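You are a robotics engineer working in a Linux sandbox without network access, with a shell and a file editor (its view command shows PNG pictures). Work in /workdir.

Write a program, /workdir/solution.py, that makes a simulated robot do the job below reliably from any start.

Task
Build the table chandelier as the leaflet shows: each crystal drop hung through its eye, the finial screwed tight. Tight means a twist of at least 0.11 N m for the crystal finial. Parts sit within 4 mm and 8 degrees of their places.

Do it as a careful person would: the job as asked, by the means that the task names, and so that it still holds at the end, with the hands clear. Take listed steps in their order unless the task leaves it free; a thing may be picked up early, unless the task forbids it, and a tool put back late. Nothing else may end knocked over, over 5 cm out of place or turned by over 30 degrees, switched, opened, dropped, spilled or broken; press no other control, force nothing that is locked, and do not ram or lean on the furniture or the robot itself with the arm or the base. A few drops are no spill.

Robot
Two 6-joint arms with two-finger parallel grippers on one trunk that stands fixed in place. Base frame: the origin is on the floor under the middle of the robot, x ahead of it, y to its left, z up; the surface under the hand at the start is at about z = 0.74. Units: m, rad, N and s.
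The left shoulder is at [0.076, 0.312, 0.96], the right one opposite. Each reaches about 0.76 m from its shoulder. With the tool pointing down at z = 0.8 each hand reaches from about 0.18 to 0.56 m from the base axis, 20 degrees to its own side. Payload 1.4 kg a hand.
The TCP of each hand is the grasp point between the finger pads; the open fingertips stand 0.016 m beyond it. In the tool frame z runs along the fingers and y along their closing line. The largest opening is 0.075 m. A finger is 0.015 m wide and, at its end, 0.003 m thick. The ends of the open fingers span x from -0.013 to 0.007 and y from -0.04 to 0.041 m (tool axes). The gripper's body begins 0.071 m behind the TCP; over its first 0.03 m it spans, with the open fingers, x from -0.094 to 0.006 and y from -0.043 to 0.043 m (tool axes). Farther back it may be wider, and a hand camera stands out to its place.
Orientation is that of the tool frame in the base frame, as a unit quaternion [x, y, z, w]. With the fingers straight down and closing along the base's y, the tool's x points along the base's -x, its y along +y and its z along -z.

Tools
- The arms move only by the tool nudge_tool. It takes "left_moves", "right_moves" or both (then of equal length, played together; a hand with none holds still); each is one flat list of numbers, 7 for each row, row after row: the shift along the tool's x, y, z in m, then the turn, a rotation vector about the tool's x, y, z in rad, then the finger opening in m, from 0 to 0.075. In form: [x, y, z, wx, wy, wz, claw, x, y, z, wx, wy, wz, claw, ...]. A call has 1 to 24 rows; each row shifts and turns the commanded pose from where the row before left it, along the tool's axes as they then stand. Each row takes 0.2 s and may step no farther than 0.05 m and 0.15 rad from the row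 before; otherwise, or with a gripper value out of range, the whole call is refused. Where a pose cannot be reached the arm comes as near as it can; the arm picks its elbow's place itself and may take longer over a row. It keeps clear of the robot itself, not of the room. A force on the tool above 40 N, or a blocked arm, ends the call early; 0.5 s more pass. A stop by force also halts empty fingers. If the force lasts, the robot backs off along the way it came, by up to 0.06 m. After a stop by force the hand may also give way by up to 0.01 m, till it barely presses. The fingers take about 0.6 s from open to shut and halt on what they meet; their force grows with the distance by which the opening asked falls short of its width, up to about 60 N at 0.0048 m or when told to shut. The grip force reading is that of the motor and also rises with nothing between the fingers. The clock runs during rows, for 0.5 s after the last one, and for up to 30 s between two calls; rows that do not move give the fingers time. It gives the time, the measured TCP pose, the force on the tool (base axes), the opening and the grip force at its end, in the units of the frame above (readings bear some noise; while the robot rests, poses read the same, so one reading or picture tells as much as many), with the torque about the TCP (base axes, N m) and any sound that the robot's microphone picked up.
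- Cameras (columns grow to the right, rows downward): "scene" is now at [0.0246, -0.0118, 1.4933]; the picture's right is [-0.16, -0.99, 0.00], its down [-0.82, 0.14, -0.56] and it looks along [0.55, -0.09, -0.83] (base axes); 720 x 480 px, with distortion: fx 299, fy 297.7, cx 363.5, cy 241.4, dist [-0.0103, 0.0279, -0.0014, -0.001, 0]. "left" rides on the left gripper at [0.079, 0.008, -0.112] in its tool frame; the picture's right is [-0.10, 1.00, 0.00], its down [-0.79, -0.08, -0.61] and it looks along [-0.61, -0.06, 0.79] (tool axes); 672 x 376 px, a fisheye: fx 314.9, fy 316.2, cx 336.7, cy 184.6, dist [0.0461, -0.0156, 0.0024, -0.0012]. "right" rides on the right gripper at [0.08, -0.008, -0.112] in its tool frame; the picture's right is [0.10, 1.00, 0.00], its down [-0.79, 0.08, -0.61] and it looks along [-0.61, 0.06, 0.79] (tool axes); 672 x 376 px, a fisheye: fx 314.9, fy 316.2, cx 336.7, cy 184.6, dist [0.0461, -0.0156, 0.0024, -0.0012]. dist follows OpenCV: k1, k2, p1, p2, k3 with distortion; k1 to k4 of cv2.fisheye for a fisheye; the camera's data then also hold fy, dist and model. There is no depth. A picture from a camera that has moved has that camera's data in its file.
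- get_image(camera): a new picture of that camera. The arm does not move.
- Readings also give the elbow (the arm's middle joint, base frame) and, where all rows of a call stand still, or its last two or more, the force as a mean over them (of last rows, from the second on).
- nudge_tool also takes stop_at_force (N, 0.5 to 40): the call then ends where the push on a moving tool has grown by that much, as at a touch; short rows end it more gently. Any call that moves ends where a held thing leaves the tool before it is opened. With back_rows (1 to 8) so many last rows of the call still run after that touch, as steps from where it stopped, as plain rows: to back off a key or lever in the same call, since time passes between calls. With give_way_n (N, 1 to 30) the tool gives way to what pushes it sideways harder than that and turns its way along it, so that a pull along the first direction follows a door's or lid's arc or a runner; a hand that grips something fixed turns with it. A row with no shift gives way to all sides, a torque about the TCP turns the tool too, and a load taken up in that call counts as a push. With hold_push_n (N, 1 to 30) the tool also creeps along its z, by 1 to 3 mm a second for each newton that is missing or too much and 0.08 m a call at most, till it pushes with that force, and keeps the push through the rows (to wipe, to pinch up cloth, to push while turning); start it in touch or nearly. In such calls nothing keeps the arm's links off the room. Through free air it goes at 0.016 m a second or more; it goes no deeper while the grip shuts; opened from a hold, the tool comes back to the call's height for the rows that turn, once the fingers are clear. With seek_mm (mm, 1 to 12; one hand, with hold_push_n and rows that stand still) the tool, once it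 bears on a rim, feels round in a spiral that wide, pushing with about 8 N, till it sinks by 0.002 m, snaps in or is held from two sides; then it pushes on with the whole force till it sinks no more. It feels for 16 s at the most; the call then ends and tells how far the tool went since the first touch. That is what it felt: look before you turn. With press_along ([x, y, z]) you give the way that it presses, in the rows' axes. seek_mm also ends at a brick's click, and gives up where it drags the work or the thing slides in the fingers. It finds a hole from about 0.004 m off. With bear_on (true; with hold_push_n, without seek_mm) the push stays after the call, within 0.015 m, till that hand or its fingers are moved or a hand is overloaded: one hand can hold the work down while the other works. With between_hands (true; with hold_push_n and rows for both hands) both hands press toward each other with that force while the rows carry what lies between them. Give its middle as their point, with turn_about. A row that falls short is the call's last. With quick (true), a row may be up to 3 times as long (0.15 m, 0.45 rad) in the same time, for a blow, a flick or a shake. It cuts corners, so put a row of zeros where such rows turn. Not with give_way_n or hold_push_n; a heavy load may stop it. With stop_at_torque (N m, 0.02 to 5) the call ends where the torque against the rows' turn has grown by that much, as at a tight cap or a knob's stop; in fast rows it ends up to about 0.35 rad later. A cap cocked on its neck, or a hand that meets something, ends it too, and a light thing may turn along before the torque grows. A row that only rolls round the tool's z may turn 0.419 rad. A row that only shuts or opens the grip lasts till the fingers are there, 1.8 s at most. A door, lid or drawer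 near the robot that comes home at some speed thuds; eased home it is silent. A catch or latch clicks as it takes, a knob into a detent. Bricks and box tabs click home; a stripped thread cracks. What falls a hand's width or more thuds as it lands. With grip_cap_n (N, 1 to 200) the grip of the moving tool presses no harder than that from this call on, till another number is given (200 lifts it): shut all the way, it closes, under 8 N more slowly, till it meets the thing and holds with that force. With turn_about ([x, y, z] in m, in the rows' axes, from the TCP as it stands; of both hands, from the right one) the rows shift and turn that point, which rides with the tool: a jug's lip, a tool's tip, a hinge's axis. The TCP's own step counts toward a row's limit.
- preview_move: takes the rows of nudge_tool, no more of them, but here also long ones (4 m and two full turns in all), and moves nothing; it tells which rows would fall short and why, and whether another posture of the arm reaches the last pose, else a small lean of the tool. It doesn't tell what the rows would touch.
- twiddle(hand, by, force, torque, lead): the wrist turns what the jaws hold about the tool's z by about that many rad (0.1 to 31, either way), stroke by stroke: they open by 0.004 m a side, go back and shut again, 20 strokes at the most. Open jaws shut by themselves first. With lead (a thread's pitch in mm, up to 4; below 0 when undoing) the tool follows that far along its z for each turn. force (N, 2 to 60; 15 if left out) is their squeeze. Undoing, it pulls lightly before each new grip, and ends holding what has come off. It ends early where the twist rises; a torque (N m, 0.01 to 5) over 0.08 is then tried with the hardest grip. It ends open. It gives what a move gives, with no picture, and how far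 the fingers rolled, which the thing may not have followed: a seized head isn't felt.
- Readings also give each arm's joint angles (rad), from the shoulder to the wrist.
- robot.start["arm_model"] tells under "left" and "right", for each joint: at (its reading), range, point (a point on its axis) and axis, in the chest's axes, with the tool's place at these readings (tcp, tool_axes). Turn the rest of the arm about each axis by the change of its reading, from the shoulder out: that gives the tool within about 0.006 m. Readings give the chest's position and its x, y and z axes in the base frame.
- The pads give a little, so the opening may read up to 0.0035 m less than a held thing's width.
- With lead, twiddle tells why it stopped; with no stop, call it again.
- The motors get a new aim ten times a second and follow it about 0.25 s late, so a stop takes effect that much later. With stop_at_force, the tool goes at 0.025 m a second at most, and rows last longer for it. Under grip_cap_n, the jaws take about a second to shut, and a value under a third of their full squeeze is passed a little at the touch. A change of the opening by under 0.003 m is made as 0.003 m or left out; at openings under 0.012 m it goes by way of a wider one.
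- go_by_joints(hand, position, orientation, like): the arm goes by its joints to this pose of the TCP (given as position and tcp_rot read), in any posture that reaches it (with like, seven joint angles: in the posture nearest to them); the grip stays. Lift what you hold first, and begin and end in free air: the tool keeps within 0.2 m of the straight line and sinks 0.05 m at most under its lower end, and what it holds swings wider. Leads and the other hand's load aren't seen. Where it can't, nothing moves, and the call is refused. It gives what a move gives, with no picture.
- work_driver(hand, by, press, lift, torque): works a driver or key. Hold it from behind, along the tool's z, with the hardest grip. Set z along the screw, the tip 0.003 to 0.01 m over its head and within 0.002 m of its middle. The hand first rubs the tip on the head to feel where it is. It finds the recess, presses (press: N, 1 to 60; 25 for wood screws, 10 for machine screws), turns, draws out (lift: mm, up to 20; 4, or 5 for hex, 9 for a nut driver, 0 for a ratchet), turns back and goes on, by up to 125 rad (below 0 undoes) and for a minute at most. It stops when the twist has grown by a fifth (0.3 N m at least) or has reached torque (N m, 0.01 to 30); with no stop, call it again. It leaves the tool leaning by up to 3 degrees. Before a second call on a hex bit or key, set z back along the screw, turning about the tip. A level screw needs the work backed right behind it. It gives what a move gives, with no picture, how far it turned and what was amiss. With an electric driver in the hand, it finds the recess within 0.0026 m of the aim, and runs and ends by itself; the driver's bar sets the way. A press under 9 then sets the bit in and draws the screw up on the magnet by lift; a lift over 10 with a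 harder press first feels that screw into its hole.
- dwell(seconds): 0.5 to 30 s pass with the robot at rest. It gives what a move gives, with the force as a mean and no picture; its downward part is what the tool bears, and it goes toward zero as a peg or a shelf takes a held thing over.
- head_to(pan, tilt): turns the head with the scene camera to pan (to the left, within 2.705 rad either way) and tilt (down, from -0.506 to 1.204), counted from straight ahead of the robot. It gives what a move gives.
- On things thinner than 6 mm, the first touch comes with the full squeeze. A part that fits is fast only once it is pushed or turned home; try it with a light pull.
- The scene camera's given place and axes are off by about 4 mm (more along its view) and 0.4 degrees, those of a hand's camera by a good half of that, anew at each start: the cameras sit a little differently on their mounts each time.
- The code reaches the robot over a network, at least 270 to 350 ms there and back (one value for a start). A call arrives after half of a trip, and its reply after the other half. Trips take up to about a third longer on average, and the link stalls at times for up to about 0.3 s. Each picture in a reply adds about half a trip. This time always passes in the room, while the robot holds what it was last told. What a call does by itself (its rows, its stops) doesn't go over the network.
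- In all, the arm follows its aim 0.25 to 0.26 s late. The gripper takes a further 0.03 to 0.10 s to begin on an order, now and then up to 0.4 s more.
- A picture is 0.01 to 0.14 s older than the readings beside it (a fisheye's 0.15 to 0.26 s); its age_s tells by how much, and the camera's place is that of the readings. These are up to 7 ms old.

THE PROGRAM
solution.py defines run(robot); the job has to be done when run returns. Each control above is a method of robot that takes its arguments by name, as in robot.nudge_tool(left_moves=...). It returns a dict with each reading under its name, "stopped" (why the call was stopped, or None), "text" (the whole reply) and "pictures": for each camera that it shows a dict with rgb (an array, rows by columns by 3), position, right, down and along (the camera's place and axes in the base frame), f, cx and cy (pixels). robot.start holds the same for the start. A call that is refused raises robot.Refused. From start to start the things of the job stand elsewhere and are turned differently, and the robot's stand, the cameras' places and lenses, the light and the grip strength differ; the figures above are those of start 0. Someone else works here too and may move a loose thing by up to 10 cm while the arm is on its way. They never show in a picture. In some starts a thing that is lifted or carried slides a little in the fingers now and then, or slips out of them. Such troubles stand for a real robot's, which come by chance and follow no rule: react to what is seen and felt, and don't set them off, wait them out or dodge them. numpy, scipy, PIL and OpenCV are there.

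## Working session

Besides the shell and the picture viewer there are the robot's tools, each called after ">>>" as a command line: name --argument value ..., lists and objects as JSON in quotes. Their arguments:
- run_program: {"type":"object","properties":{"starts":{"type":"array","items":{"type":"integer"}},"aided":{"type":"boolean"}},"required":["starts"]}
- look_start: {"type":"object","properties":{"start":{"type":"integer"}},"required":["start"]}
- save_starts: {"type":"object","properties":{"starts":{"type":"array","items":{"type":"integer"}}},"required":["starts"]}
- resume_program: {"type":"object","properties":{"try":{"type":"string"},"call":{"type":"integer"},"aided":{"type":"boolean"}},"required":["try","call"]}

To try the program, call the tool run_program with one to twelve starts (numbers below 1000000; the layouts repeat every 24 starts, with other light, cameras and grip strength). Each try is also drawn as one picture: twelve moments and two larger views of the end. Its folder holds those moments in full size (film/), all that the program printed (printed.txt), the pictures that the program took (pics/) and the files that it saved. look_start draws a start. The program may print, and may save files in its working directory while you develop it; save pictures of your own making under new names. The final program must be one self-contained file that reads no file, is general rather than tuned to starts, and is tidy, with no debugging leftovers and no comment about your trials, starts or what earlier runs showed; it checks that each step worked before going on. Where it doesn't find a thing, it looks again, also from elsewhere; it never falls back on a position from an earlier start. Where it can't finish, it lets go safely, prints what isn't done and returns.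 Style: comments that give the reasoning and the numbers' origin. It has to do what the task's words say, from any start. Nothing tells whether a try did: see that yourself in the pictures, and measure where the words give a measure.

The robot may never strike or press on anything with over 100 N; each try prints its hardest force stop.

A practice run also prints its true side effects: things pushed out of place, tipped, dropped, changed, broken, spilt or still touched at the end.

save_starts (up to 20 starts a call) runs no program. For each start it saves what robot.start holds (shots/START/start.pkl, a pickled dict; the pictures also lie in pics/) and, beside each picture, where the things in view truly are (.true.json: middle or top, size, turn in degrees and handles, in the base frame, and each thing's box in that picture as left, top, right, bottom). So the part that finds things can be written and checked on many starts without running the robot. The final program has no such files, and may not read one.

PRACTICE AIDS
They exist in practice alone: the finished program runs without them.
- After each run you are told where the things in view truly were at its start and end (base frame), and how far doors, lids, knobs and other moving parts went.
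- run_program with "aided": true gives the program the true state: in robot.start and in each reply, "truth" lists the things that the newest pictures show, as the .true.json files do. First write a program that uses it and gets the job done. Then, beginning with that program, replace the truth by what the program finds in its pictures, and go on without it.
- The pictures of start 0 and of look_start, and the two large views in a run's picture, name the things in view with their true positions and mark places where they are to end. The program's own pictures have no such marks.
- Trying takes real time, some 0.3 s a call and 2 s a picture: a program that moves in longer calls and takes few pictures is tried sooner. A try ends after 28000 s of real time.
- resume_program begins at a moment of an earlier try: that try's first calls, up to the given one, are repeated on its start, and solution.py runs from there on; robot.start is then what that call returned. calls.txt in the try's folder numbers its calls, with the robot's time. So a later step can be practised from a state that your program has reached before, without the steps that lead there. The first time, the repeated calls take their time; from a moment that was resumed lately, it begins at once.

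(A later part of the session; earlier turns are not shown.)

```bash
cd /workdir && cat src/10_geometry.py src/20_shapes.py
```

```text
"""Builds the table chandelier in the leaflet's order: large star, four pink and four
clear drops, spacer, small star, four purple drops, finial.

The holes leave about a millimetre of play, while the arms' readings are off by several
millimetres and degrees. So the outline of each thing is fitted to the pictures, and
one filter learns from these fits both where the things are and how the arms err.
The foot is first set where both arms reach all of the chandelier. The right hand then
stacks the parts from the mat, and the left one hangs the drops from the rack. Each
step ends with a look at its result; if that is amiss, the step is tried again.

Lengths are in metres and angles in radians, unless something else is said.
"""
from contextlib import suppress
from itertools import product

import cv2
import numpy as np
from scipy.spatial import ConvexHull
from scipy.spatial.transform import Rotation

MM = 0.001
DEG = np.pi / 180
X, Y, Z = np.eye(3)


# ---------------------------------------------------------------------------
# Geometry. A pose is a 4 x 4 matrix; a small change of pose is six numbers,
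# the shift and then the turn about the pose's own origin, in the base's axes.
# ---------------------------------------------------------------------------

def norm(v):
    return np.linalg.norm(v, axis=-1)


def unit(v):
    v = np.asarray(v, float)
    return v / np.maximum(norm(v), 1e-12)[..., None]


def turn(vector):
    return cv2.Rodrigues(np.array(vector, float))[0]


def turn_of(R):
    return Rotation.from_matrix(R).as_rotvec()


def turn_between(a, b):
    """The shortest turn that takes the direction a to the direction b."""
    axis = np.cross(a, b)
    return turn(unit(axis) * np.arctan2(norm(axis), np.dot(a, b)))


def pose(place=(0, 0, 0), R=np.eye(3)):
    T = np.eye(4)
    T[:3, :3], T[:3, 3] = R, place
    return T


def standing(place, yaw=0.0):
    return pose(place, turn(yaw * Z))


def spin(yaw):
    return pose(R=turn(yaw * Z))


def inverse(T):
    return pose(-T[:3, :3].T @ T[:3, 3], T[:3, :3].T)


def carry(T, points):
    return np.asarray(points) @ T[:3, :3].T + T[:3, 3]


def shifted(T, by):
    return pose(T[:3, 3] + by, T[:3, :3])


def changed(T, change):
    return pose(T[:3, 3] + change[:3], turn(change[3:]) @ T[:3, :3])


def swung(T, pivot, angle):
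    """Turned about the vertical through a point."""
    return standing(pivot, angle) @ pose(-pivot) @ T


def change_between(start, end):
    return np.r_[end[:3, 3] - start[:3, 3], turn_of(end[:3, :3] @ start[:3, :3].T)]


def yaw_of(T):
    return np.arctan2(T[1, 0] - T[0, 1], T[0, 0] + T[1, 1])


def tilt_of(T):
    return np.arccos(np.clip(T[2, 2], -1, 1))


def wrap(angle, period=2 * np.pi):
    return (angle + period / 2) % period - period / 2


def radial(angles):
    angles = np.asarray(angles, float)
    return np.stack([np.cos(angles), np.sin(angles), 0 * angles], -1)


FINGERS_DOWN = np.diag([-1.0, 1.0, -1.0])


def attitude(yaw, pitch):
    """Tool axes with the camera looking toward `yaw` and the fingers leaning
    forward from straight down by `pitch`; the closing line stays level."""
    return turn(yaw * Z) @ turn(-pitch * Y) @ FINGERS_DOWN


def heading_of(T):
    """The yaw and pitch of a tool pose, as `attitude` takes them."""
    yaw = np.arctan2(-T[0, 1], T[1, 1])
    return yaw, np.arctan2(T[:3, 2] @ radial(yaw), -T[2, 2])


class Linkage:
    """One arm's kinematics in closed form: a turn about the vertical, three
    parallel pitch joints, and a yaw and a roll joint that meet in the wrist.
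    A link is a complex number, height + i * reach, at zero joint readings."""

    JOINTS = [0, 1, 3, 4, 5, 6]     # the third of the seven readings is no joint

    def __init__(self, model, chest):
        self.mirrored = model["axis"][0][2] < 0
        at = self.angles(model["at"])
        points = np.array(model["point"])[self.JOINTS] + chest
        roll_axis = unit(model["axis"][6])
        wrist = points[5] + roll_axis * ((points[4] - points[5]) @ roll_axis)
        self.limits = np.sort([self.angles(end) for end in np.transpose(model["range"])], axis=0).T
        self.base = np.r_[points[0, :2], points[1, 2]]
        spans = np.diff([self.base, *points[1:4], wrist], axis=0)
        pitches = np.r_[0, np.cumsum(at[1:4])]
        self.links = (spans[:, 2] + 1j * (spans @ radial(at[0]))) * np.exp(-1j * pitches)
        self.tcp = np.array(model["tool_axes"]) @ (model["tcp"] + chest - wrist)

    def angles(self, readings):
        """The left arm counts three of its joints the other way round."""
        q = np.array(readings, float)[self.JOINTS]
        return np.array([-q[0], *q[1:4], np.pi - q[4], -q[5]]) if self.mirrored else q

    def forward(self, q):
        """The tool's pose, and a point on and the direction of each joint's axis."""
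        ends = np.cumsum(self.links * np.exp(1j * np.r_[0, np.cumsum(q[1:4])]))
        ends = self.base + np.outer(ends.imag, radial(q[0])) + np.outer(ends.real, Z)
        pitched = turn(q[0] * Z) @ turn((q[1:4].sum() - np.pi) * Y)
        R = pitched @ turn((np.pi / 2 - q[4]) * X) @ turn(-q[5] * Z) @ FINGERS_DOWN
        axes = np.array([Z, *[pitched[:, 1]] * 3, -pitched[:, 0], R[:, 2]])
        return pose(ends[3] + R @ self.tcp, R), np.vstack([self.base, ends, ends[3]]), axes

    def solve(self, T):
        """Joint angles for a tool pose (elbow up), and how much room they leave,
        in rad, to the joints' limits and to a stretched arm; below 0 if none."""
        wrist = T[:3, 3] - T[:3, :3] @ self.tcp - self.base
        swing = np.arctan2(wrist[1], wrist[0])
        R = turn(-swing * Z) @ T[:3, :3] @ FINGERS_DOWN
        pitch = np.pi + np.arctan2(R[0, 2], R[2, 2])
        offset, upper, fore, last = self.links
        span = wrist[2] + 1j * np.hypot(*wrist[:2]) - offset - last * np.exp(1j * pitch)
        cosine = (abs(span) ** 2 - abs(upper) ** 2 - abs(fore) ** 2) / (2 * abs(upper * fore))
        bend = np.arccos(np.clip(cosine, -1, 1))
        elbow = bend - np.angle(fore / upper)
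        shoulder = np.angle(span / (upper + fore * np.exp(1j * elbow)))
        q = np.array([swing, shoulder, elbow, pitch - shoulder - elbow,
                      np.pi / 2 + np.arcsin(np.clip(R[1, 2], -1, 1)), -np.arctan2(R[1, 0], R[1, 1])])
        stretch = bend - 0.3 - max(cosine - 1, 0)       # with less bend, a millimetre takes degrees of the elbow
        return q, min(stretch, (q - self.limits[:, 0]).min(), (self.limits[:, 1] - q).min())

    def weight_torques(self, q):
        """The arm's weight about each joint in N m, from masses usual for an arm
        of this size. Only its course matters: its effect is calibrated."""
        T, points, axes = self.forward(q)
        places = np.array([points[1:3].mean(0), points[2:4].mean(0), points[4], carry(T, [-0.04, 0, -0.08])])
        weights = 9.81 * np.array([1.3, 1.0, 0.75, 0.6])
        carried = np.arange(6)[:, None] <= [1, 2, 3, 5]
        levers = np.einsum("jk,jmk->jm", np.cross(axes, Z), places - points[:, None])
        return (levers * carried) @ weights


# ---------------------------------------------------------------------------
# The things, each made of convex parts. The sizes are those of the kit and the
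# gripper, measured in pictures; lists of sizes are in millimetres.
# ---------------------------------------------------------------------------

TABLE = 0.74
MAT_TOP = TABLE + 10 * MM

COLLAR_TOP = 92.5 * MM      # of the foot: the large star rests here
STEM_SIDE = 9.7 * MM
STEM_SHOULDER = 172 * MM    # where the square stem begins to taper to its thread
THREAD_START, STEM_TOP, THREAD_RADIUS = 178 * MM, 188.2 * MM, 3.4 * MM
HUB_HEIGHT, HUB_RADIUS = 18 * MM, 12.7 * MM
EYE_TOP, EYE_RADIUS, EYE_HOLE = 3.7 * MM, 10.3 * MM, 5.5 * MM
SPACER_HEIGHT, SPACER_RADIUS = 50 * MM, 14.5 * MM
BEAD_RADIUS = 8.7 * MM
BEAD_RISE = 11 * MM         # a drop's bead has its middle this high above what it hangs in
DROP_REACH = {"pink": 62.5 * MM, "clear": 78.5 * MM, "purple": 46 * MM}     # bead's middle to tip
FINIAL_RADIUS = 15.2 * MM
SLEEVE_RADIUS, SLEEVE_END = 9.2 * MM, 24.7 * MM       # the end as counted from the ball's middle
RACK_ROWS = {"purple": -75 * MM, "pink": 0.0, "clear": 75 * MM}
RACK_HOLES = np.array([-66, -22, 22, 66]) * MM
PEGS = {"large star": (0.055, 0.02, 0.01), "small star": (-0.075, 0.038, 0.01),     # in the mat's frame
        "spacer": (-0.035, -0.07, 0.01), "finial": (-0.1, -0.07, 0.01)}
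LEAFLET_LEAN = 32 * DEG
RACK_TIPS = 20 * MM         # the drops' tips hang this high above the table


class Part:
    """A convex piece. `stuff` tells how its outline shows in a picture, `form`
    which simple solid stands in for it when clearances are reckoned, and
    `trust` how exactly its size is known (0: it only hides other parts)."""

    def __init__(self, stuff, form, points, at=np.eye(4), trust=1.0, hole=0.0):
        self.stuff, self.form, self.at, self.trust, self.hole = stuff, form, at, trust, hole
        self.points = np.array(points, float)
        low, high = self.points.min(0), self.points.max(0)
        self.middle, self.half = (low + high) / 2, (high - low) / 2

    def moved(self, T):
        return Part(self.stuff, self.form, self.points, T @ self.at, self.trust, self.hole)

    def distance(self, points):
        """From points, given in the thing's frame, to this part."""
        local = np.abs(carry(inverse(self.at), points) - self.middle)
        if self.form == "ball":
            return norm(local) - self.half[2]
        if self.form == "round":
            beyond = np.c_[norm(local[:, :2]), local[:, 2]] - self.half[1:]
        else:
            beyond = local - self.half
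        return norm(np.maximum(beyond, 0)) + np.minimum(beyond.max(1), 0)


def lathe(stuff, profile, place=(0, 0, 0), sides=32, form="round", **more):
    """A round part from its (radius, height) pairs in metres."""
    ring = radial(np.arange(sides) * 2 * np.pi / sides)
    return Part(stuff, form, np.vstack([r * ring + z * Z for r, z in profile]), pose(place), **more)


def ball(stuff, radius, place=(0, 0, 0), **more):
    profile = [(radius * np.sin(a), radius * np.cos(a)) for a in np.linspace(0, np.pi, 17)]
    return lathe(stuff, profile, place, form="ball", **more)


def block(stuff, xs, ys, zs, at=np.eye(4), **more):
    return Part(stuff, "box", [(x, y, z) for x in xs for y in ys for z in zs], at, **more)


def mm(*values):
    return np.array(values, float) * MM


def foot_parts(with_stem=True):
    """The square stem counts only while its yaw is known and the spacer's glass doesn't distort it."""
    side = np.array([-STEM_SIDE, STEM_SIDE]) / 2
    parts = [lathe("gold", mm((59.7, 0), (59.7, 5), (57, 8)), sides=64, trust=0.5),
             lathe("white", mm((56, 8), (56, 11)), trust=0),
             lathe("gold", mm((51, 9), (26, 15), (11.2, 23.5)), trust=0),
             lathe("gold", mm((11.2, 23.5), (7.5, 37.3))),
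             lathe("gold", mm((7.5, 37.3), (13.2, 52.8), (7.6, 67.8))),
             lathe("gold", mm((7.6, 67.8), (7.5, 81.6))),
             lathe("gold", [mm(7.5, 81.6), mm(13.5, 88.6), (13.7 * MM, COLLAR_TOP)]),
             lathe("gold", [(STEM_SIDE / 2, STEM_SHOULDER), (THREAD_RADIUS, THREAD_START)], trust=0),
             lathe("gold", [(THREAD_RADIUS, THREAD_START), (THREAD_RADIUS, STEM_TOP)])]
    joints = np.linspace(COLLAR_TOP, STEM_SHOULDER, 5)      # in lengths, so that they sort by depth
    return parts + [block("gold", side, side, zs, trust=float(with_stem)) for zs in zip(joints, joints[1:])]


def star_parts(eyes):
    parts = [lathe("gold", [(HUB_RADIUS, 0), (HUB_RADIUS, HUB_HEIGHT)])]
    for eye in eyes:
        parts.append(lathe("gold", [(EYE_RADIUS, 0), (EYE_RADIUS, EYE_TOP)], eye, hole=EYE_HOLE))
        parts.append(block("gold", (HUB_RADIUS, norm(eye) - EYE_RADIUS), mm(-2.5, 2.5), mm(0, 7),
                           spin(np.arctan2(eye[1], eye[0])), trust=0))
    return parts


def drop_parts(colour, alone=False):
    """A drop about the middle of its bead. While it hangs in something, only the bead shows well."""
    reach = DROP_REACH[colour]
    return [ball({"clear": "white"}.get(colour, colour), BEAD_RADIUS, trust=1 - 0.5 * alone),
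            lathe("gold", [(8.8 * MM, -BEAD_RISE), (8.8 * MM, 2.5 * MM - BEAD_RISE)], trust=float(alone)),
            lathe("gold", [(4.5 * MM, -BEAD_RISE), (4.5 * MM, -18 * MM)], trust=float(alone)),
            lathe("glass", [(5 * MM, -18 * MM), (5 * MM, 12 * MM - reach), (0, -reach)], trust=0.5 * alone)]


def rack_place(colour, hole):
    return np.array([RACK_ROWS[colour], RACK_HOLES[hole], RACK_TIPS + DROP_REACH[colour]])


def rack_parts():
    parts = [block("wood", mm(-100, 100), mm(-100, 100), mm(0, 10), trust=0.3)]
    for colour, x in RACK_ROWS.items():
        top, xs = rack_place(colour, 0)[2] - BEAD_RISE, x + mm(-11, 11)
        parts.append(block("wood", xs, mm(-100, 100), (top - 6 * MM, top), trust=0.3))
        parts += [block("wood", xs, ys, (10 * MM, top - 6 * MM), trust=0.3) for ys in mm((-100, -92), (92, 100))]
    return parts


def mat_parts():
    return [block("dark", mm(-130, 130), mm(-100, 100), (0, MAT_TOP - TABLE)),
            *(lathe("wood", mm((4, 0), (4, 9)), peg, sides=8, trust=0) for peg in PEGS.values())]


def leaflet_parts():
    """An A3 sheet that leans back from its lower edge."""
    return [block("white", mm(0, 2), mm(-210, 210), mm(0, 297), pose(R=turn(LEAFLET_LEAN * Y)))]


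def spacer_parts():
    """About its middle."""
    half = [(10 * MM, SPACER_HEIGHT / 2), (SPACER_RADIUS, 13 * MM)]
    return [lathe("glass", half + [(r, -z) for r, z in half])]


def finial_parts():
    """About the middle of its ball."""
    return [ball("glass", FINIAL_RADIUS),
            lathe("steel", [(SLEEVE_RADIUS, -SLEEVE_END), (SLEEVE_RADIUS, -12 * MM)])]


# A finger is a wedge, straight on the camera's side (x = 7) and slanted on the far
# side. Each row: z, the far edge's x, and how far the inner and the outer face lie
# beyond the opening.
FINGER = mm((15.1, -5.5, 0.14, 2.6), (-11.5, -27.7, 0.8, 7.3), (-48.7, -63.2, 3.75, 22.8), (-71, -94, 4, 24))


def gripper_parts(opening, side):
    """In the tool's frame; the left gripper (side 1) is the right one mirrored."""
    parts = [block("dark", mm(-94, 8), mm(-46, 46), mm(-92, -71), trust=0),
             block("dark", mm(-78, -10), mm(-34, 34), mm(-200, -92), trust=0),
             block("dark", mm(-25, 10), side * (opening / 2 + mm(24, -35)), mm(-78, -64), trust=0)]
    for sign in (-1, 1):
        for k in range(3):
            corners = [(x, sign * (opening / 2 + y), z)
                       for z, far, *ys in FINGER[k:k + 2] for x in (far, 7 * MM) for y in ys]
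            parts.append(Part("dark", "box", corners, trust=float(k < 2)))
    return parts


CAMERA_PARTS = [block("dark", mm(64, 106), mm(-22, 22), mm(-142, -99), trust=0),
                block("dark", mm(-10, 70), mm(-12, 12), mm(-136, -112), trust=0)]
FINGER_RACKS = block("dark", mm(-94, 8), mm(-30, 30), mm(-78, -64), trust=0)      # all the room that they slide in

# The robot's own plate, shoulders and mast, as far out as it keeps its hands from them.
BODY_PARTS = [block("dark", (-0.3, 0.155), (-0.45, 0.45), (0.6, 0.89)), lathe("dark", [(0.08, 0.6), (0.08, 1.5)]),
              *(lathe("dark", [(0.085, 0.6), (0.085, 1.0)], (0.06, y, 0)) for y in (-0.3, 0.3))]

QUARTERS = radial(np.arange(4) * np.pi / 2)
EYES = {"pink": 54 * MM * QUARTERS @ turn(45 * DEG * Z).T,      # in their star's frame, whose
        "clear": 76 * MM * QUARTERS,                            # axes are those of its square hole
        "purple": 38 * MM * QUARTERS}
```

```bash
cd /workdir && cat src/80_job.py
```

```text
# ---------------------------------------------------------------------------
# The job, step by step as in the leaflet.
# ---------------------------------------------------------------------------

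SPACER_BOTTOM = COLLAR_TOP + HUB_HEIGHT
SMALL_STAR_BOTTOM = SPACER_BOTTOM + SPACER_HEIGHT
FINIAL_HOME = SMALL_STAR_BOTTOM + HUB_HEIGHT + SLEEVE_END       # the middle of its ball, over the foot's underside
THREAD_TRAVEL, THREAD_PITCH = 6.5 * MM, 1.25 * MM       # from the first turn to the small star's hub
# The task asks for 0.11 N m. The wrist's reading scatters by 0.04, and at about
# 0.25 the foot turns on the table, which keeps the thread from being overdone.
TIGHT = 0.17


class Job(Handler):
    ATTEMPTS = 8

    def __init__(self, robot):
        super().__init__(robot)
        self.tight = False

    def places_for_foot(self):
        """Free places on the table, those best in both arms' reach first."""
        places = grid((0.15, 0.25), 10 * MM) + [self.table_edge + 0.22, 0, TABLE]
        free = np.ones(len(places), bool)
        for thing in self.placed([self.foot, *self.riders(self.foot), *self.riders(self.rack)]):
            # The foot has to be clear of the mat, and the large star with a hand at it of all else.
            of_mat = thing is self.mat or (thing.place[2] > TABLE + 5 * MM and self.on_mat(thing.place, 0))
            free &= thing.parts[0].distance(carry(inverse(thing.pose), places)) > (0.072 if of_mat else 0.115)
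        places = places[free]
        if not len(places):
            raise Trouble("there is no free place for the foot")
        # The right hand works at the top of the stem and has to swing round it, so it needs the foot nearer.
        reaches = (self.right, 0.42), (self.left, 0.48)
        strain = [norm((places - hand.linkage.base)[:, :2]) / reach for hand, reach in reaches]
        return places[np.argsort(np.max(strain, axis=0))]

    def tend_foot(self):
        """Know the foot's pose, and have it where both arms reach all of the chandelier. The nearer
        hand sees to it, or the right one, which works there next, if it is nearly as near."""
        hand, other = sorted((self.right, self.left), key=lambda hand: bool(hand.load) + 0.04 * (hand is self.left)
                             + norm((self.foot.place - hand.linkage.base)[:2]))
        if self.failures % 3 == 2 and not other.load:
            hand = other
        self.engage(hand)
        if self.large_star.built_in:
            self.examine(hand, self.large_star, self.foot)
        else:
            self.measure_stem(hand)
        place = self.places_for_foot()[0]
        if norm((self.foot.place - place)[:2]) > 25 * MM and self.spacer.base is None:
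            self.move_foot(hand, place)
            self.examine(hand, self.foot, *self.riders(self.foot)[:1])
        self.foot_ready = True

    def move_foot(self, hand, place):
        """Carry the foot by its stem, just above the table. It is turned so that the stem will hide no eye from
        the left arm. With the tool any flatter, its weight bends the wrist so far that the arm counts as blocked."""
        foot, start, options = self.foot, self.foot.pose, []
        for first, last, pitch in product(range(4), range(4), range(30, 56, 5)):
            grip = spin(first * np.pi / 2) @ STEM_HOLD.grip(pitch * DEG)
            goal = standing(place, self.left.bearing(place) + 18 * DEG + last * np.pi / 2)
            back = -0.05 * (start @ grip)[:3, 2]
            poses = [shifted(start @ grip, 0.02 * Z), shifted(start @ grip, back), goal @ grip]
            swing = abs(wrap(yaw_of(goal) - yaw_of(start)))
            options.append((self.ease(hand, poses, foot) - 0.01 * abs(pitch - 45) - 0.25 * swing, grip, back, goal))
        _, grip, back, goal = max(options, key=lambda option: option[0])
        self.take(hand, foot, grip, back)
        start = foot.pose
        for lift in mm(10, 25, 45, 80):
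            path = hand.line(shifted(start @ grip, lift * Z), shifted(goal @ grip, lift * Z))
            if path is not None and self.clearances(hand, path).min() > 4 * MM:
                break
        else:
            raise Trouble("there is no free way for the foot")
        for T, speed in ((start, 0.01), (goal, 0.06)):
            aim = shifted(T @ grip, lift * Z)
            hand.slide(aim, speed)
            # The arm is led for the foot's weight, so without that it rises too far.
            if hand.tool[2, 3] > aim[2, 3] + 6 * MM:
                raise Trouble("the foot slides in the fingers")
            hand.settle(aim, 2 * MM)
        hand.slide(shifted(goal @ grip, -2 * MM * Z), 0.01, free=False)
        self.release_foot(hand)

    def release_foot(self, hand):
        """Without the lead for its weight, the arm lets the foot sink onto the table."""
        hand.drive.bear(0)
        hand.rest()
        while hand.tool[2, 3] < hand.whence[2, 3] - 5 * MM:
            hand.rest()
        stem = carry(hand.held, STEM_HOLD.height * Z)
        self.relocate(self.foot, standing(np.r_[stem[:2], TABLE], yaw_of(hand.held)), on_table(7, 3))
        self.let_go(hand, -0.05 * hand.tool[:3, 2])

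    def stack(self, hand, thing, bottom, tip):
        """Put a star or the spacer over the stem, so that its underside rests at this height."""
        if thing.lies:
            self.stand_up(hand, thing)
        depths = np.array([STEM_TOP, THREAD_START, STEM_SHOULDER - 8 * MM, bottom]) - bottom
        guides = [self.foot] if thing is self.large_star else [self.large_star, self.foot]
        seats, pitches = [pose((bottom - tip) * Z)], (20, 30, 35, 40, 45, 50)
        self.install(hand, thing, Fitting(self.foot, seats, tip * Z, depths, guides, pitches))
        if thing is self.spacer:
            self.foot.parts = foot_parts(with_stem=False)

    @staticmethod
    def hanging(drop, base, seats, guides):
        """The drop's point finds the way in; 11 mm further on, its whole width has to pass."""
        reach = DROP_REACH[drop.colour]
        depths = [reach - BEAD_RISE, reach - BEAD_RISE - 11 * MM, 0]
        return Fitting(base, seats, -reach * Z, depths, guides, (20, 30, 10, 40, 50, 60), short=1.5 * MM)

    def hang(self, hand, drop, star):
        taken = [other.seat[:3, 3] for other in self.riders(star) if other.built_in]
        if not taken:
            self.examine(hand, star, self.foot)
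        places = EYES[drop.colour] + (EYE_TOP + BEAD_RISE) * Z
        seats = [pose(place) for place in places if all(norm(place - other) > 10 * MM for other in taken)]
        self.install(hand, drop, self.hanging(drop, star, seats, [star, self.foot]))

    def crown(self, hand, finial):
        """Set the finial on the thread's end and screw it down."""
        if finial.seat is None:
            if finial.lies:
                self.stand_up(hand, finial)
            start = FINIAL_HOME + THREAD_TRAVEL
            fitting = Fitting(self.foot, [pose(start * Z)], -SLEEVE_END * Z, [STEM_TOP + SLEEVE_END - start],
                              [self.small_star, self.foot], (15, 20, 10, 25, 30, 35, 40, 50))
            self.bring(hand, finial, fitting)
            self.find_thread(hand, fitting)
            self.release(hand)
            finial.built_in = True
            self.shake(self.foot, on_table(2, 2))
        self.screw(hand, finial)

    def find_thread(self, hand, fitting):
        """The thread's end enters the finial by only 3 mm, too little to see or feel for sure. So the finial
        is set on it, given part of a turn and pulled lightly: if the hand cannot rise, the thread has caught."""
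        middle, point = fitting.goal(hand, 0), fitting.point(hand)
        angles = [angle for angle in np.arange(-50, -10, 10) * DEG if self.ease(
            hand, [swung(middle, self.foot.place, angle * share) for share in (0.5, 1)], self.finial) > 0.1]
        if not angles:
            raise Trouble(f"the {hand.name} hand has no room to turn the finial")
        # The first aims lie short, as the hand swings forward by some 1.5 mm on its way down.
        for offset in mm((-1.5, 0, 0), (-2.5, -1, 0), (-2.5, 1, 0), (-1, -2, 0), (-1, 2, 0), (0.5, 0, 0)):
            aim = shifted(middle, turn(heading_of(middle)[0] * Z) @ offset)
            hand.settle(shifted(aim, 8 * MM * Z), 0.8 * MM, point, upright=0.3)
            hand.slide(shifted(aim, -2 * MM * Z), 0.01, free=False)
            hand.swing(shifted(hand.tool, -3 * MM * Z), carry(hand.tool, point), angles[0], 0.08)
            if not hand.rises(2.5):     # N: six times the finial's weight, a third of the foot's
                return
            hand.swing(hand.tool, carry(hand.tool, point), -angles[0], 0.15)
        raise Trouble("the finial does not find the thread")

    def screw(self, hand, finial):
        """Stroke by stroke the hand swings round the stem's axis, which works at any pitch of the tool. It
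        turns clockwise in steps of 20 degrees, pressing lightly, and feels the twist after each."""
        def height():
            return (finial.place - self.foot.place)[2] - FINIAL_HOME

        def at(yaw, above):
            return standing(carry(self.foot.pose, (FINIAL_HOME + above) * Z), yaw) @ grip

        def swing(start, end, above, speed):
            hand.swing(at(start, above), carry(self.foot.pose, FINIAL_HOME * Z), end - start, speed)

        def twist():
            z = hand.tool[:3, 2]
            return np.dot(hand.reply[hand.name + "_torque"], z) / z[2]

        ahead, options = hand.bearing(self.foot.place), []
        for pitch in range(10, 51, 5):
            grip = FINIAL_HOLD.grip(pitch * DEG)
            yaws = [yaw for yaw in ahead + np.arange(80, -81, -20) * DEG
                    if self.ease(hand, [at(yaw, 0), at(yaw, THREAD_TRAVEL)], finial) > 0.25]
            if len(yaws) > 1 and self.ease(hand, [at(ahead, 40 * MM)], finial) > 0.1:
                options.append((len(yaws) - pitch / 4, grip, yaws))
        if not options:
            raise Trouble(f"the {hand.name} hand has no room to turn the finial")
        _, grip, yaws = max(options, key=lambda option: option[0])
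        hand.set_claw(FINIAL_HOLD.opening)
        self.visit(hand, lambda: at(ahead, 40 * MM), [finial, self.small_star])
        hand.safe_height = at(ahead, 40 * MM)[2, 3]
        hand.settle(at(ahead, 40 * MM), 2.5 * MM)
        hand.slide(at(ahead, height()))
        yaw, turned = ahead, 0
        while not self.tight:
            if turned > 2 * np.pi * (THREAD_TRAVEL / THREAD_PITCH + 3):
                raise Trouble("the finial does not get tight")
            swing(yaw, yaws[0], height(), 0.15)
            self.expect(hand, finial, self.small_star)
            hand.settle(at(yaws[0], height()), 1 * MM)
            self.grasp(hand, finial)
            hand.drive.bear(-2)     # led as for a load of -2 N, the hand follows the finial down
            yaw, firm = yaws[0], 0
            while firm < 3 and yaw > yaws[-1] + 1e-6:
                # A high reading has to last through two more short steps.
                step = 4 * DEG if firm else min(20 * DEG, yaw - yaws[-1])
                swing(yaw, yaw - step, height(), 0.08)
                yaw, firm = yaw - step, (firm + 1) * (twist() > TIGHT)
            self.tight, turned = firm == 3, turned + yaws[0] - yaw
            sunk = np.clip(THREAD_PITCH * (yaws[0] - yaw) / (2 * np.pi), 0, max(height(), 0))
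            finial.guess = shifted(finial.guess, -sunk * Z)
            finial.shake(spread((0.1, 0.1, 0.4), 0))
            self.shake(self.foot, on_table(1, 1))
            hand.drive.bear(0)
            hand.rest()
            hand.set_claw(FINIAL_HOLD.opening)
        swing(yaw, ahead, height(), 0.15)
        hand.slide(at(ahead, 40 * MM))
        hand.safe_height = 0.0
        self.shake(self.foot, on_table(1, 10))
        self.examine(hand, finial, self.small_star)
        if height() > 2.5 * MM:     # the pictures tell its height to about a millimetre
            self.tight = False
            raise Trouble("the finial is stiff but not down")
        finial.built_in = True

    def withdraw(self, hand):
        """After a trouble: stop pressing, learn whether the load is still there, and rise out of harm's way."""
        hand.anchor()
        if hand.load and not hand.load.thing.hold.fits(hand.opening):
            self.lose_load(hand)
        elif hand.load and hand.load.thing is self.foot:
            self.release_foot(hand)
        hand.drive.bear(hand.load.weight if hand.load else 0)
        # A load that is caught on something is left there, or it would take that along.
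        if hand.load and hand.safe_height and not hand.rises(3.5):
            hand.rest()
            self.lose_load(hand)
        if not hand.load and hand.claw == 0:
            hand.drive.bear(0)
            hand.set_claw(min(hand.opening + 14 * MM, hand.OPEN))
        rise = hand.safe_height - hand.tool[2, 3]
        if rise > 0:
            path = hand.line(hand.tool, shifted(hand.tool, rise * Z))
            if path is None:
                path = np.linspace(hand.true_q, self.raised(hand, hand.true_q, rise), 10)
            hand.run(path, 0.03, free=False)
        hand.safe_height = 0.0

    def prepare(self, hand):
        """Before each attempt at a step: find whatever is lost, and see to the foot."""
        if any(thing.lost for thing in self.things):
            scene = self.survey()
            for thing in self.things:
                if thing.lost:
                    self.find(self.left if thing in self.drops else self.right, thing, scene)
        if not self.foot_ready:
            self.tend_foot()
        self.engage(hand)

    def persist(self, step, hand, thing, *more):
        """Try a step until it has worked."""
        missed = None
        for attempt in range(self.ATTEMPTS):
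            self.failures = attempt
            try:
                if attempt:
                    self.withdraw(self.left)
                    self.withdraw(self.right)
                self.prepare(hand)
                return step(hand, thing, *more)
            except (Trouble, self.robot.Refused) as new:
                trouble = new
                print(f"Trouble with the {thing.name}: {trouble}")
            if isinstance(trouble, Lost):
                # First it is taken that what the thing rests on was moved, then that it has come off.
                if trouble.thing is missed and not missed.built_in:
                    missed.rest_on(None)
                missed = trouble.thing
                missed.root.lost = True
            elif isinstance(trouble, Missed) and trouble.thing.base is None:
                trouble.thing.lost = True
        raise Trouble(f"the {thing.name} could not be put in place")

    def hang_all(self, colour, star):
        for drop in self.drops:
            if drop.colour == colour:
                self.persist(self.hang, self.left, drop, star)

    def build(self):
        left, right = self.left, self.right
        left.anchor()
        right.anchor()
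        self.persist(self.stack, right, self.large_star, COLLAR_TOP, 0)
        self.hang_all("pink", self.large_star)
        self.hang_all("clear", self.large_star)
        self.persist(self.stack, right, self.spacer, SPACER_BOTTOM, -SPACER_HEIGHT / 2)
        self.persist(self.stack, right, self.small_star, SMALL_STAR_BOTTOM, 0)
        self.hang_all("purple", self.small_star)
        self.persist(self.crown, right, self.finial)

    def leave(self, hand):
        """Put down what the hand still holds, and take the hand clear of the table."""
        self.withdraw(hand)
        thing = hand.load and hand.load.thing
        if thing in self.drops:
            self.insert(hand, thing, self.hanging(thing, self.rack, [thing.slot], [self.rack]))
        elif thing:
            self.set_down(hand, [resting(thing, hand.held[:3, :3], place) for place in self.free_places(hand, 0.03)])
        self.park(hand)


def run(robot):
    job = Job(robot)
    try:
        job.build()
    except (Trouble, robot.Refused) as trouble:
        print(f"Gave up: {trouble}")
    for hand in (job.left, job.right):
        try:
            job.leave(hand)
        except (Trouble, robot.Refused) as trouble:
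            print(f"The {hand.name} hand could not leave: {trouble}")
    undone = [f"the {thing.name} is not in place" for thing in job.things
              if thing.hold and thing is not job.foot and not thing.built_in]
    if not job.tight:
        undone.append("the finial is not tight")
    print("Not done: " + "; ".join(undone) if undone else "The chandelier is built.")
```

```bash
cd /workdir && grep -n -i "trouble" runs/035_start89/out.txt runs/035_start84/out.txt runs/035_start90/out.txt runs/035_start88/out.txt | cut -c1-250; cat src/75_handler.py
```

```text
runs/035_start89/out.txt:542:Trouble with the small star: the right arm was stopped: stopped in row 15 (right hand): the held thing left the tool; the commanded pose is now the measured one
runs/035_start89/out.txt:796:Trouble with the finial: a pose is out of the right arm's reach
runs/035_start84/out.txt:104:Trouble with the large star: the right arm was stopped: stopped in row 12 (right hand): the held thing left the tool; the commanded pose is now the measured one
runs/035_start90/out.txt:106:Trouble with the large star: the right arm was stopped: stopped in row 6 (right hand): the held thing left the tool; the commanded pose is now the measured one
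runs/035_start88/out.txt:516:Trouble with the spacer: the spacer does not go down


# ---------------------------------------------------------------------------
# Taking things and putting them in place.
# ---------------------------------------------------------------------------

STAR_PLAY = spread((0.3, 0.3, 0.1), (0.3, 0.3, 2.5))      # how far a touch moves a star on the stem
LIFT = 35 * MM      # clears the mat's pegs, with room for the arm's sag


class Fitting:
    """How a thing is built in: the thing that it goes on, and its possible poses in that one's frame;
    the point of it that has to find the way in; its heights over the seat at the entrance and at the later
    checks; the things that show the way; the tool's pitches in degrees, the handiest first; and by how much
    the hand aims short, because a load swings forward as the arm starts down."""

    def __init__(self, base, seats, tip, depths, guides, pitches, short=0.0):
        self.base, self.seats, self.tip, self.depths = base, seats, tip, depths
        self.guides, self.pitches, self.short = guides, pitches, short
        self.rise = depths[0] + 25 * MM
        self.seat = None        # the one that is chosen

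    @property
    def targets(self):
        return [self.base.pose @ seat for seat in self.seats]

    def goal(self, hand, height):
        """The tool's pose with the load at this height. Once that is in, it takes its base along to the
        middle of that one's play."""
        T = (self.base.pose if height > 0 else self.base.home) @ self.seat @ inverse(hand.load.grip)
        return shifted(T, height * Z - (height > 0) * self.short * radial(heading_of(T)[0]))

    def point(self, hand):
        return carry(hand.load.grip, self.tip)

    def lodge(self, thing):
        """Believe a thing to be on the chosen seat, within its play."""
        thing.put(self.base.pose @ self.seat, spread((0.6, 0.6, 0.4), (0.7, 0.7, 3)), self.base, self.seat)


def resting(thing, R, place):
    """The pose in which a thing, turned by R, rests on something level at this place."""
    return pose(place - min((carry(part.at, part.points) @ R[2]).min() for part in thing.parts) * Z, R)


class Handler(Seeker):
    def ease(self, hand, poses, thing):
        """1 if these tool poses are well within reach and 10 mm clear of all but the thing; 0 or less if unfit."""
        solved = [hand.solve(T) for T in poses]
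        room = min(room for _, room in solved) - 0.06
        if room < 0:
            return room - 1
        gap = self.clearances(hand, [q for q, _ in solved], thing.hold.opening, [thing], False).min()
        return min(1, room / 0.25, gap / (10 * MM))

    def best_turn(self, hand, thing, poses, grip, rise):
        """Of these poses of a thing, each in all the turns in which it looks the same, the one that serves best for
        a grip and the way straight up from there, and how well it does. The hand had best point the way of its arm
        and close along a level line."""
        options = []
        for T, yaw in product(poses, np.arange(0, 2 * np.pi, thing.symmetry or 10 * DEG)):
            tool = T @ spin(yaw) @ grip
            awkward = 0.15 * abs(wrap(heading_of(tool)[0] - hand.bearing(T[:3, 3]))) + 1.5 * abs(tool[2, 1])
            # After a failure chance has a say, so that the next attempt is not the same.
            options.append((awkward + 0.06 * self.failures * self.chance.random(), T @ spin(yaw), tool))
        best = -np.inf, poses[0]
        for awkward, T, tool in sorted(options, key=lambda option: option[0]):
            if 1 - awkward > best[0] and tool[2, 2] < 0:
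                ease = self.ease(hand, [shifted(tool, height * Z) for height in (5 * MM, 0.4 * rise, rise)], thing)
                best = max(best, (ease - awkward, T), key=lambda option: option[0])
        return best

    def plan(self, hand, thing, pitches, lift, targets, rise):
        """The grip that serves best both where the thing is and at one of the targets; None if none will do.
        Each later pitch counts a little less, and the search ends with a grip that is nearly ideal."""
        best = 0, None
        for rank, pitch in enumerate(pitches):
            for heading in np.arange(0, thing.symmetry or 1e-3, 30 * DEG):
                grip = spin(heading) @ thing.hold.grip(pitch * DEG)
                here, start = self.best_turn(hand, thing, [thing.pose], grip, lift)
                if here - 0.03 * rank > best[0]:
                    score = min(here, self.best_turn(hand, thing, targets, grip, rise)[0]) - 0.03 * rank
                    best = max(best, (score, inverse(thing.pose) @ start @ grip), key=lambda option: option[0])
            if best[0] > 0.87 - 0.03 * rank:
                break
        return best[1]

    def free_places(self, hand, radius):
        """Some places on the table or the mat where a thing of this radius is clear of all others, handiest first."""
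        places = grid((0.15, 0.5), 10 * MM) + [self.table_edge + 0.18 + radius, 0, TABLE]
        places = places[(places[:, 1] > self.mat.place[1] - 0.12) & (places[:, 1] < self.rack.place[1] + 0.12)]
        on_mat = self.on_mat(places, radius)
        places[on_mat, 2], gaps = MAT_TOP, np.full(len(places), 3 * radius)
        for thing, height in product(self.placed(), (5 * MM, 0.1)):
            local = carry(inverse(thing.pose), places + height * Z)
            for part in thing.parts:
                gaps = np.minimum(gaps, np.where(on_mat & (part is self.mat.parts[0]), np.inf, part.distance(local)))
        places, gaps, chosen = places[gaps > radius], gaps[gaps > radius], []
        for place in places[np.argsort(np.abs(norm((places - hand.linkage.base)[:, :2]) - 0.37) - gaps)]:
            if len(chosen) < 6 and all(norm(place - other) > 0.05 for other in chosen):
                chosen.append(place)
        if not chosen:
            raise Trouble("there is no free place on the table")
        return chosen

    def grasp(self, hand, thing):
        hand.set_claw(0, thing.hold.force)
        if not thing.hold.fits(hand.opening):
            raise Missed(thing)

    def take(self, hand, thing, grip, approach=45 * MM * Z):
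        """`grip` is the tool's pose in the thing's frame, `approach` the way from there to where the hand waits."""
        hand.set_claw(thing.hold.opening)
        self.visit(hand, lambda: shifted(thing.pose @ grip, approach), [thing, *filter(None, [thing.base])])
        hand.settle(shifted(thing.pose @ grip, approach), 2.5 * MM)
        hand.safe_height = (thing.pose @ grip)[2, 3] + 60 * MM
        hand.slide(thing.pose @ grip)
        if hand.off(thing.pose @ grip) > 7 * MM:        # a finger has come down on something
            raise Missed(thing)
        self.look(hand, thing)
        hand.settle(thing.pose @ grip, 1 * MM)
        self.grasp(hand, thing)
        # The fingers centre it between them; along them it stays where it was.
        off, origin = (inverse(hand.tool) @ thing.pose @ grip)[:3, 3], thing.base
        thing.rest_on(None)
        hand.load = Load([thing, *self.riders(thing)], self.whole(thing), pose(off * [1, 0, 1]) @ inverse(grip), origin)
        hand.drive.bear(hand.load.weight)

    def pick_up(self, hand, thing, pitches, targets, rise, lift=LIFT):
        """Take a thing so that it can go to one of the targets. If it lies awkwardly, it is first laid down anew."""
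        grip = self.plan(hand, thing, pitches, lift, targets, rise)
        if grip is None and thing.lies:
            self.lay_anew(hand, thing)
            grip = self.plan(hand, thing, pitches, lift, targets, rise)
        if grip is None:
            raise Trouble(f"the {hand.name} hand cannot take the {thing.name} to its place")
        self.lift(hand, thing, grip, lift)

    def lift(self, hand, thing, grip, by):
        self.take(hand, thing, grip)
        hand.safe_height = hand.tool[2, 3] + by
        hand.slide(shifted(hand.tool, by * Z), 0.025)
        hand.safe_height = 0.0
        self.see_load(hand, self.look(hand)[0])

    def see_load(self, hand, picture):
        """Measure how the load sits in the fingers. Their pads fix its place between them and two of its turns.
        It may have slid downward, as far as that shows from the camera, or tipped about their closing line;
        but that is rare, so it has to explain clearly more of the picture than a grip that has held."""
        load, R, taken = hand.load, hand.tool[:3, :3], hand.tool @ hand.load.taken
        others = [(other.parts, other.pose) for other in self.placed((self.mat, self.leaflet))]
        firm, aslant = turned_doubt(spread((1, 0.5, 1), (1, 2, 1)), R), norm(unit(hand.held[:3, 3] - picture.eye)[:2])
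        loose = firm + spread((0, 0, 5 * aslant), 0) + turned_doubt(spread(0, (0, 3, 0)), R)
        fit = locate(picture, load.parts, taken, firm, others)
        best = fit.count * (1 if norm((fit.pose - taken)[:3, 3]) < 2 * MM else 0.85)
        for tip, credit in ((0, 0.9), (-7, 0.75), (7, 0.75)):
            moved = locate(picture, load.parts, changed(hand.held, np.r_[0, 0, 0, tip * DEG * R[:, 1]]), loose, others)
            if moved.share >= GOOD_SHARE and credit * moved.count > best:
                fit, best = moved, credit * moved.count
        if fit.share >= good_share(load.parts):
            load.grip = inverse(hand.tool) @ fit.pose

    def let_go(self, hand, away=45 * MM * Z):
        hand.drive.bear(0)
        hand.rest()
        hold, hand.load = hand.load.thing.hold, None
        hand.set_claw(hold.opening)
        hand.slide(shifted(hand.tool, away))
        hand.safe_height = 0.0

    def set_down(self, hand, targets):
        """Put the load on the table, in that one of these poses which suits the hand best."""
        thing = hand.load.thing
        T = self.best_turn(hand, thing, targets, inverse(hand.load.grip), LIFT)[1]
        self.travel(hand, shifted(T @ inverse(hand.load.grip), 25 * MM * Z), 0.15)
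        self.see_load(hand, self.look(hand, self.mat)[0])
        goal = T @ inverse(hand.load.grip)
        hand.safe_height = goal[2, 3] + LIFT
        hand.settle(shifted(goal, 6 * MM * Z), 1 * MM)
        hand.slide(shifted(goal, -2 * MM * Z), 0.01, free=False)
        thing.put(pose(np.r_[hand.held[:2, 3], T[2, 3]], T[:3, :3]), on_table(5, 5))
        self.let_go(hand)

    def put_aside(self, hand, targets):
        """It may rock, roll or fall over as it is let go, so it is then looked for afresh."""
        thing = hand.load.thing
        self.set_down(hand, targets)
        if not self.study(hand, thing, thing.place):
            raise Lost(thing)

    def lay_anew(self, hand, thing):
        """Turn a lying thing so that it can be gripped with the fingers at 50 degrees to its axis."""
        lying = [resting(thing, turn(yaw * DEG * Z) @ thing.pose[:3, :3], place)
                 for place in self.free_places(hand, 0.04) for yaw in range(0, 360, 30)]
        rated = [(self.best_turn(hand, thing, [T], thing.hold.grip(50 * DEG), LIFT)[0], T) for T in lying]
        targets = [T for score, T in rated if score > 0.7 * max(score for score, _ in rated) > 0]
        pitches = [sign * pitch for pitch in (80, 95, 65, 110, 50, 125) for sign in (1, -1)]
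        grip = self.plan(hand, thing, pitches, LIFT, targets, LIFT) if targets else None
        if grip is None:
            raise Trouble(f"the {hand.name} hand cannot get at the {thing.name}")
        self.lift(hand, thing, grip, LIFT)
        self.put_aside(hand, targets)

    def stand_up(self, hand, thing):
        """The hand cannot tip a lying thing up and also reach the stem with it, so it is stood on the table first."""
        targets = [resting(thing, np.eye(3), place) for place in self.free_places(hand, 0.025)]
        if not hand.load:
            self.pick_up(hand, thing, (50, -30, 45, -25, 55, -35, 60, -20), targets, LIFT)
        self.put_aside(hand, targets)
        if thing.lies:
            raise Trouble(f"the {thing.name} has fallen over")

    def bring(self, hand, thing, fitting):
        """Take a thing and hold it just over the entrance to its seat."""
        entrance = fitting.depths[0]
        if not hand.load:
            lift = entrance + 15 * MM if thing.base else LIFT       # a drop has to leave the rack's hole
            self.pick_up(hand, thing, fitting.pitches, fitting.targets, fitting.rise, lift)
        target = self.best_turn(hand, thing, fitting.targets, inverse(hand.load.grip), fitting.rise)[1]
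        fitting.seat, hand.load.fitting = inverse(fitting.base.pose) @ target, fitting
        self.visit(hand, lambda: fitting.goal(hand, fitting.rise), fitting.guides, 0.15)
        hand.safe_height = fitting.goal(hand, fitting.rise)[2, 3]
        hand.settle(fitting.goal(hand, entrance + 9 * MM), 1.5 * MM, fitting.point(hand), upright=0.3)
        self.see_load(hand, self.expect(hand, *fitting.guides))

    def lower(self, hand, fitting):
        entrance, *further = fitting.depths
        hand.settle(fitting.goal(hand, entrance + 5 * MM), 0.8 * MM, fitting.point(hand), upright=0.3)
        if fitting.base.base:
            self.shake(fitting.base, STAR_PLAY)
        for height in (*further, -2 * MM):
            goal = fitting.goal(hand, height)
            hand.slide(goal, 0.025 if height <= 0 else 0.01, free=False)
            # The arm gives way by 5 mm for each newton, so this shows a part that has met a rim.
            if height >= 0 and norm(hand.miss(goal, fitting.point(hand))[:3]) > 6 * MM:
                self.foot_ready = False
                raise Trouble(f"the {hand.load.thing.name} does not go down")

    def release(self, hand):
        hand.load.fitting.lodge(hand.load.thing)
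        self.let_go(hand)

    def insert(self, hand, thing, fitting):
        self.bring(hand, thing, fitting)
        self.lower(hand, fitting)
        self.release(hand)

    def install(self, hand, thing, fitting):
        """Put a thing on its seat, unless an earlier attempt has, and see that it sits there."""
        if thing.seat is None:
            self.insert(hand, thing, fitting)
        self.confirm(hand, thing, *fitting.guides)
        if norm(thing.place - carry(thing.base.pose, thing.seat[:3, 3])) > 3.5 * MM:       # the task allows 4 mm
            thing.seat = None
            raise Trouble(f"the {thing.name} is not in its place")
        thing.built_in = True

    def lose_load(self, hand):
        """What gets away over the place that it was going to or came from has most likely
        ended up there; anything else has to be looked for under the hand's last way."""
        load, thing, place = hand.load, hand.load.thing, hand.held[:3, 3]
        if load.fitting and norm((place - carry(load.fitting.base.pose, load.fitting.seat[:3, 3]))[:2]) < 8 * MM:
            load.fitting.lodge(thing)
        elif norm((place - thing.place)[:2]) < 8 * MM:
            thing.rest_on(load.origin)
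            self.shake(thing, on_table(2, 3))
        else:
            under = (place + carry(hand.whence, load.grip[:3, 3]))[:2] / 2
            self.relocate(thing, standing(np.r_[under, TABLE], yaw_of(hand.held)), on_table(30, 10))
            thing.lost = True
        hand.load = None
```

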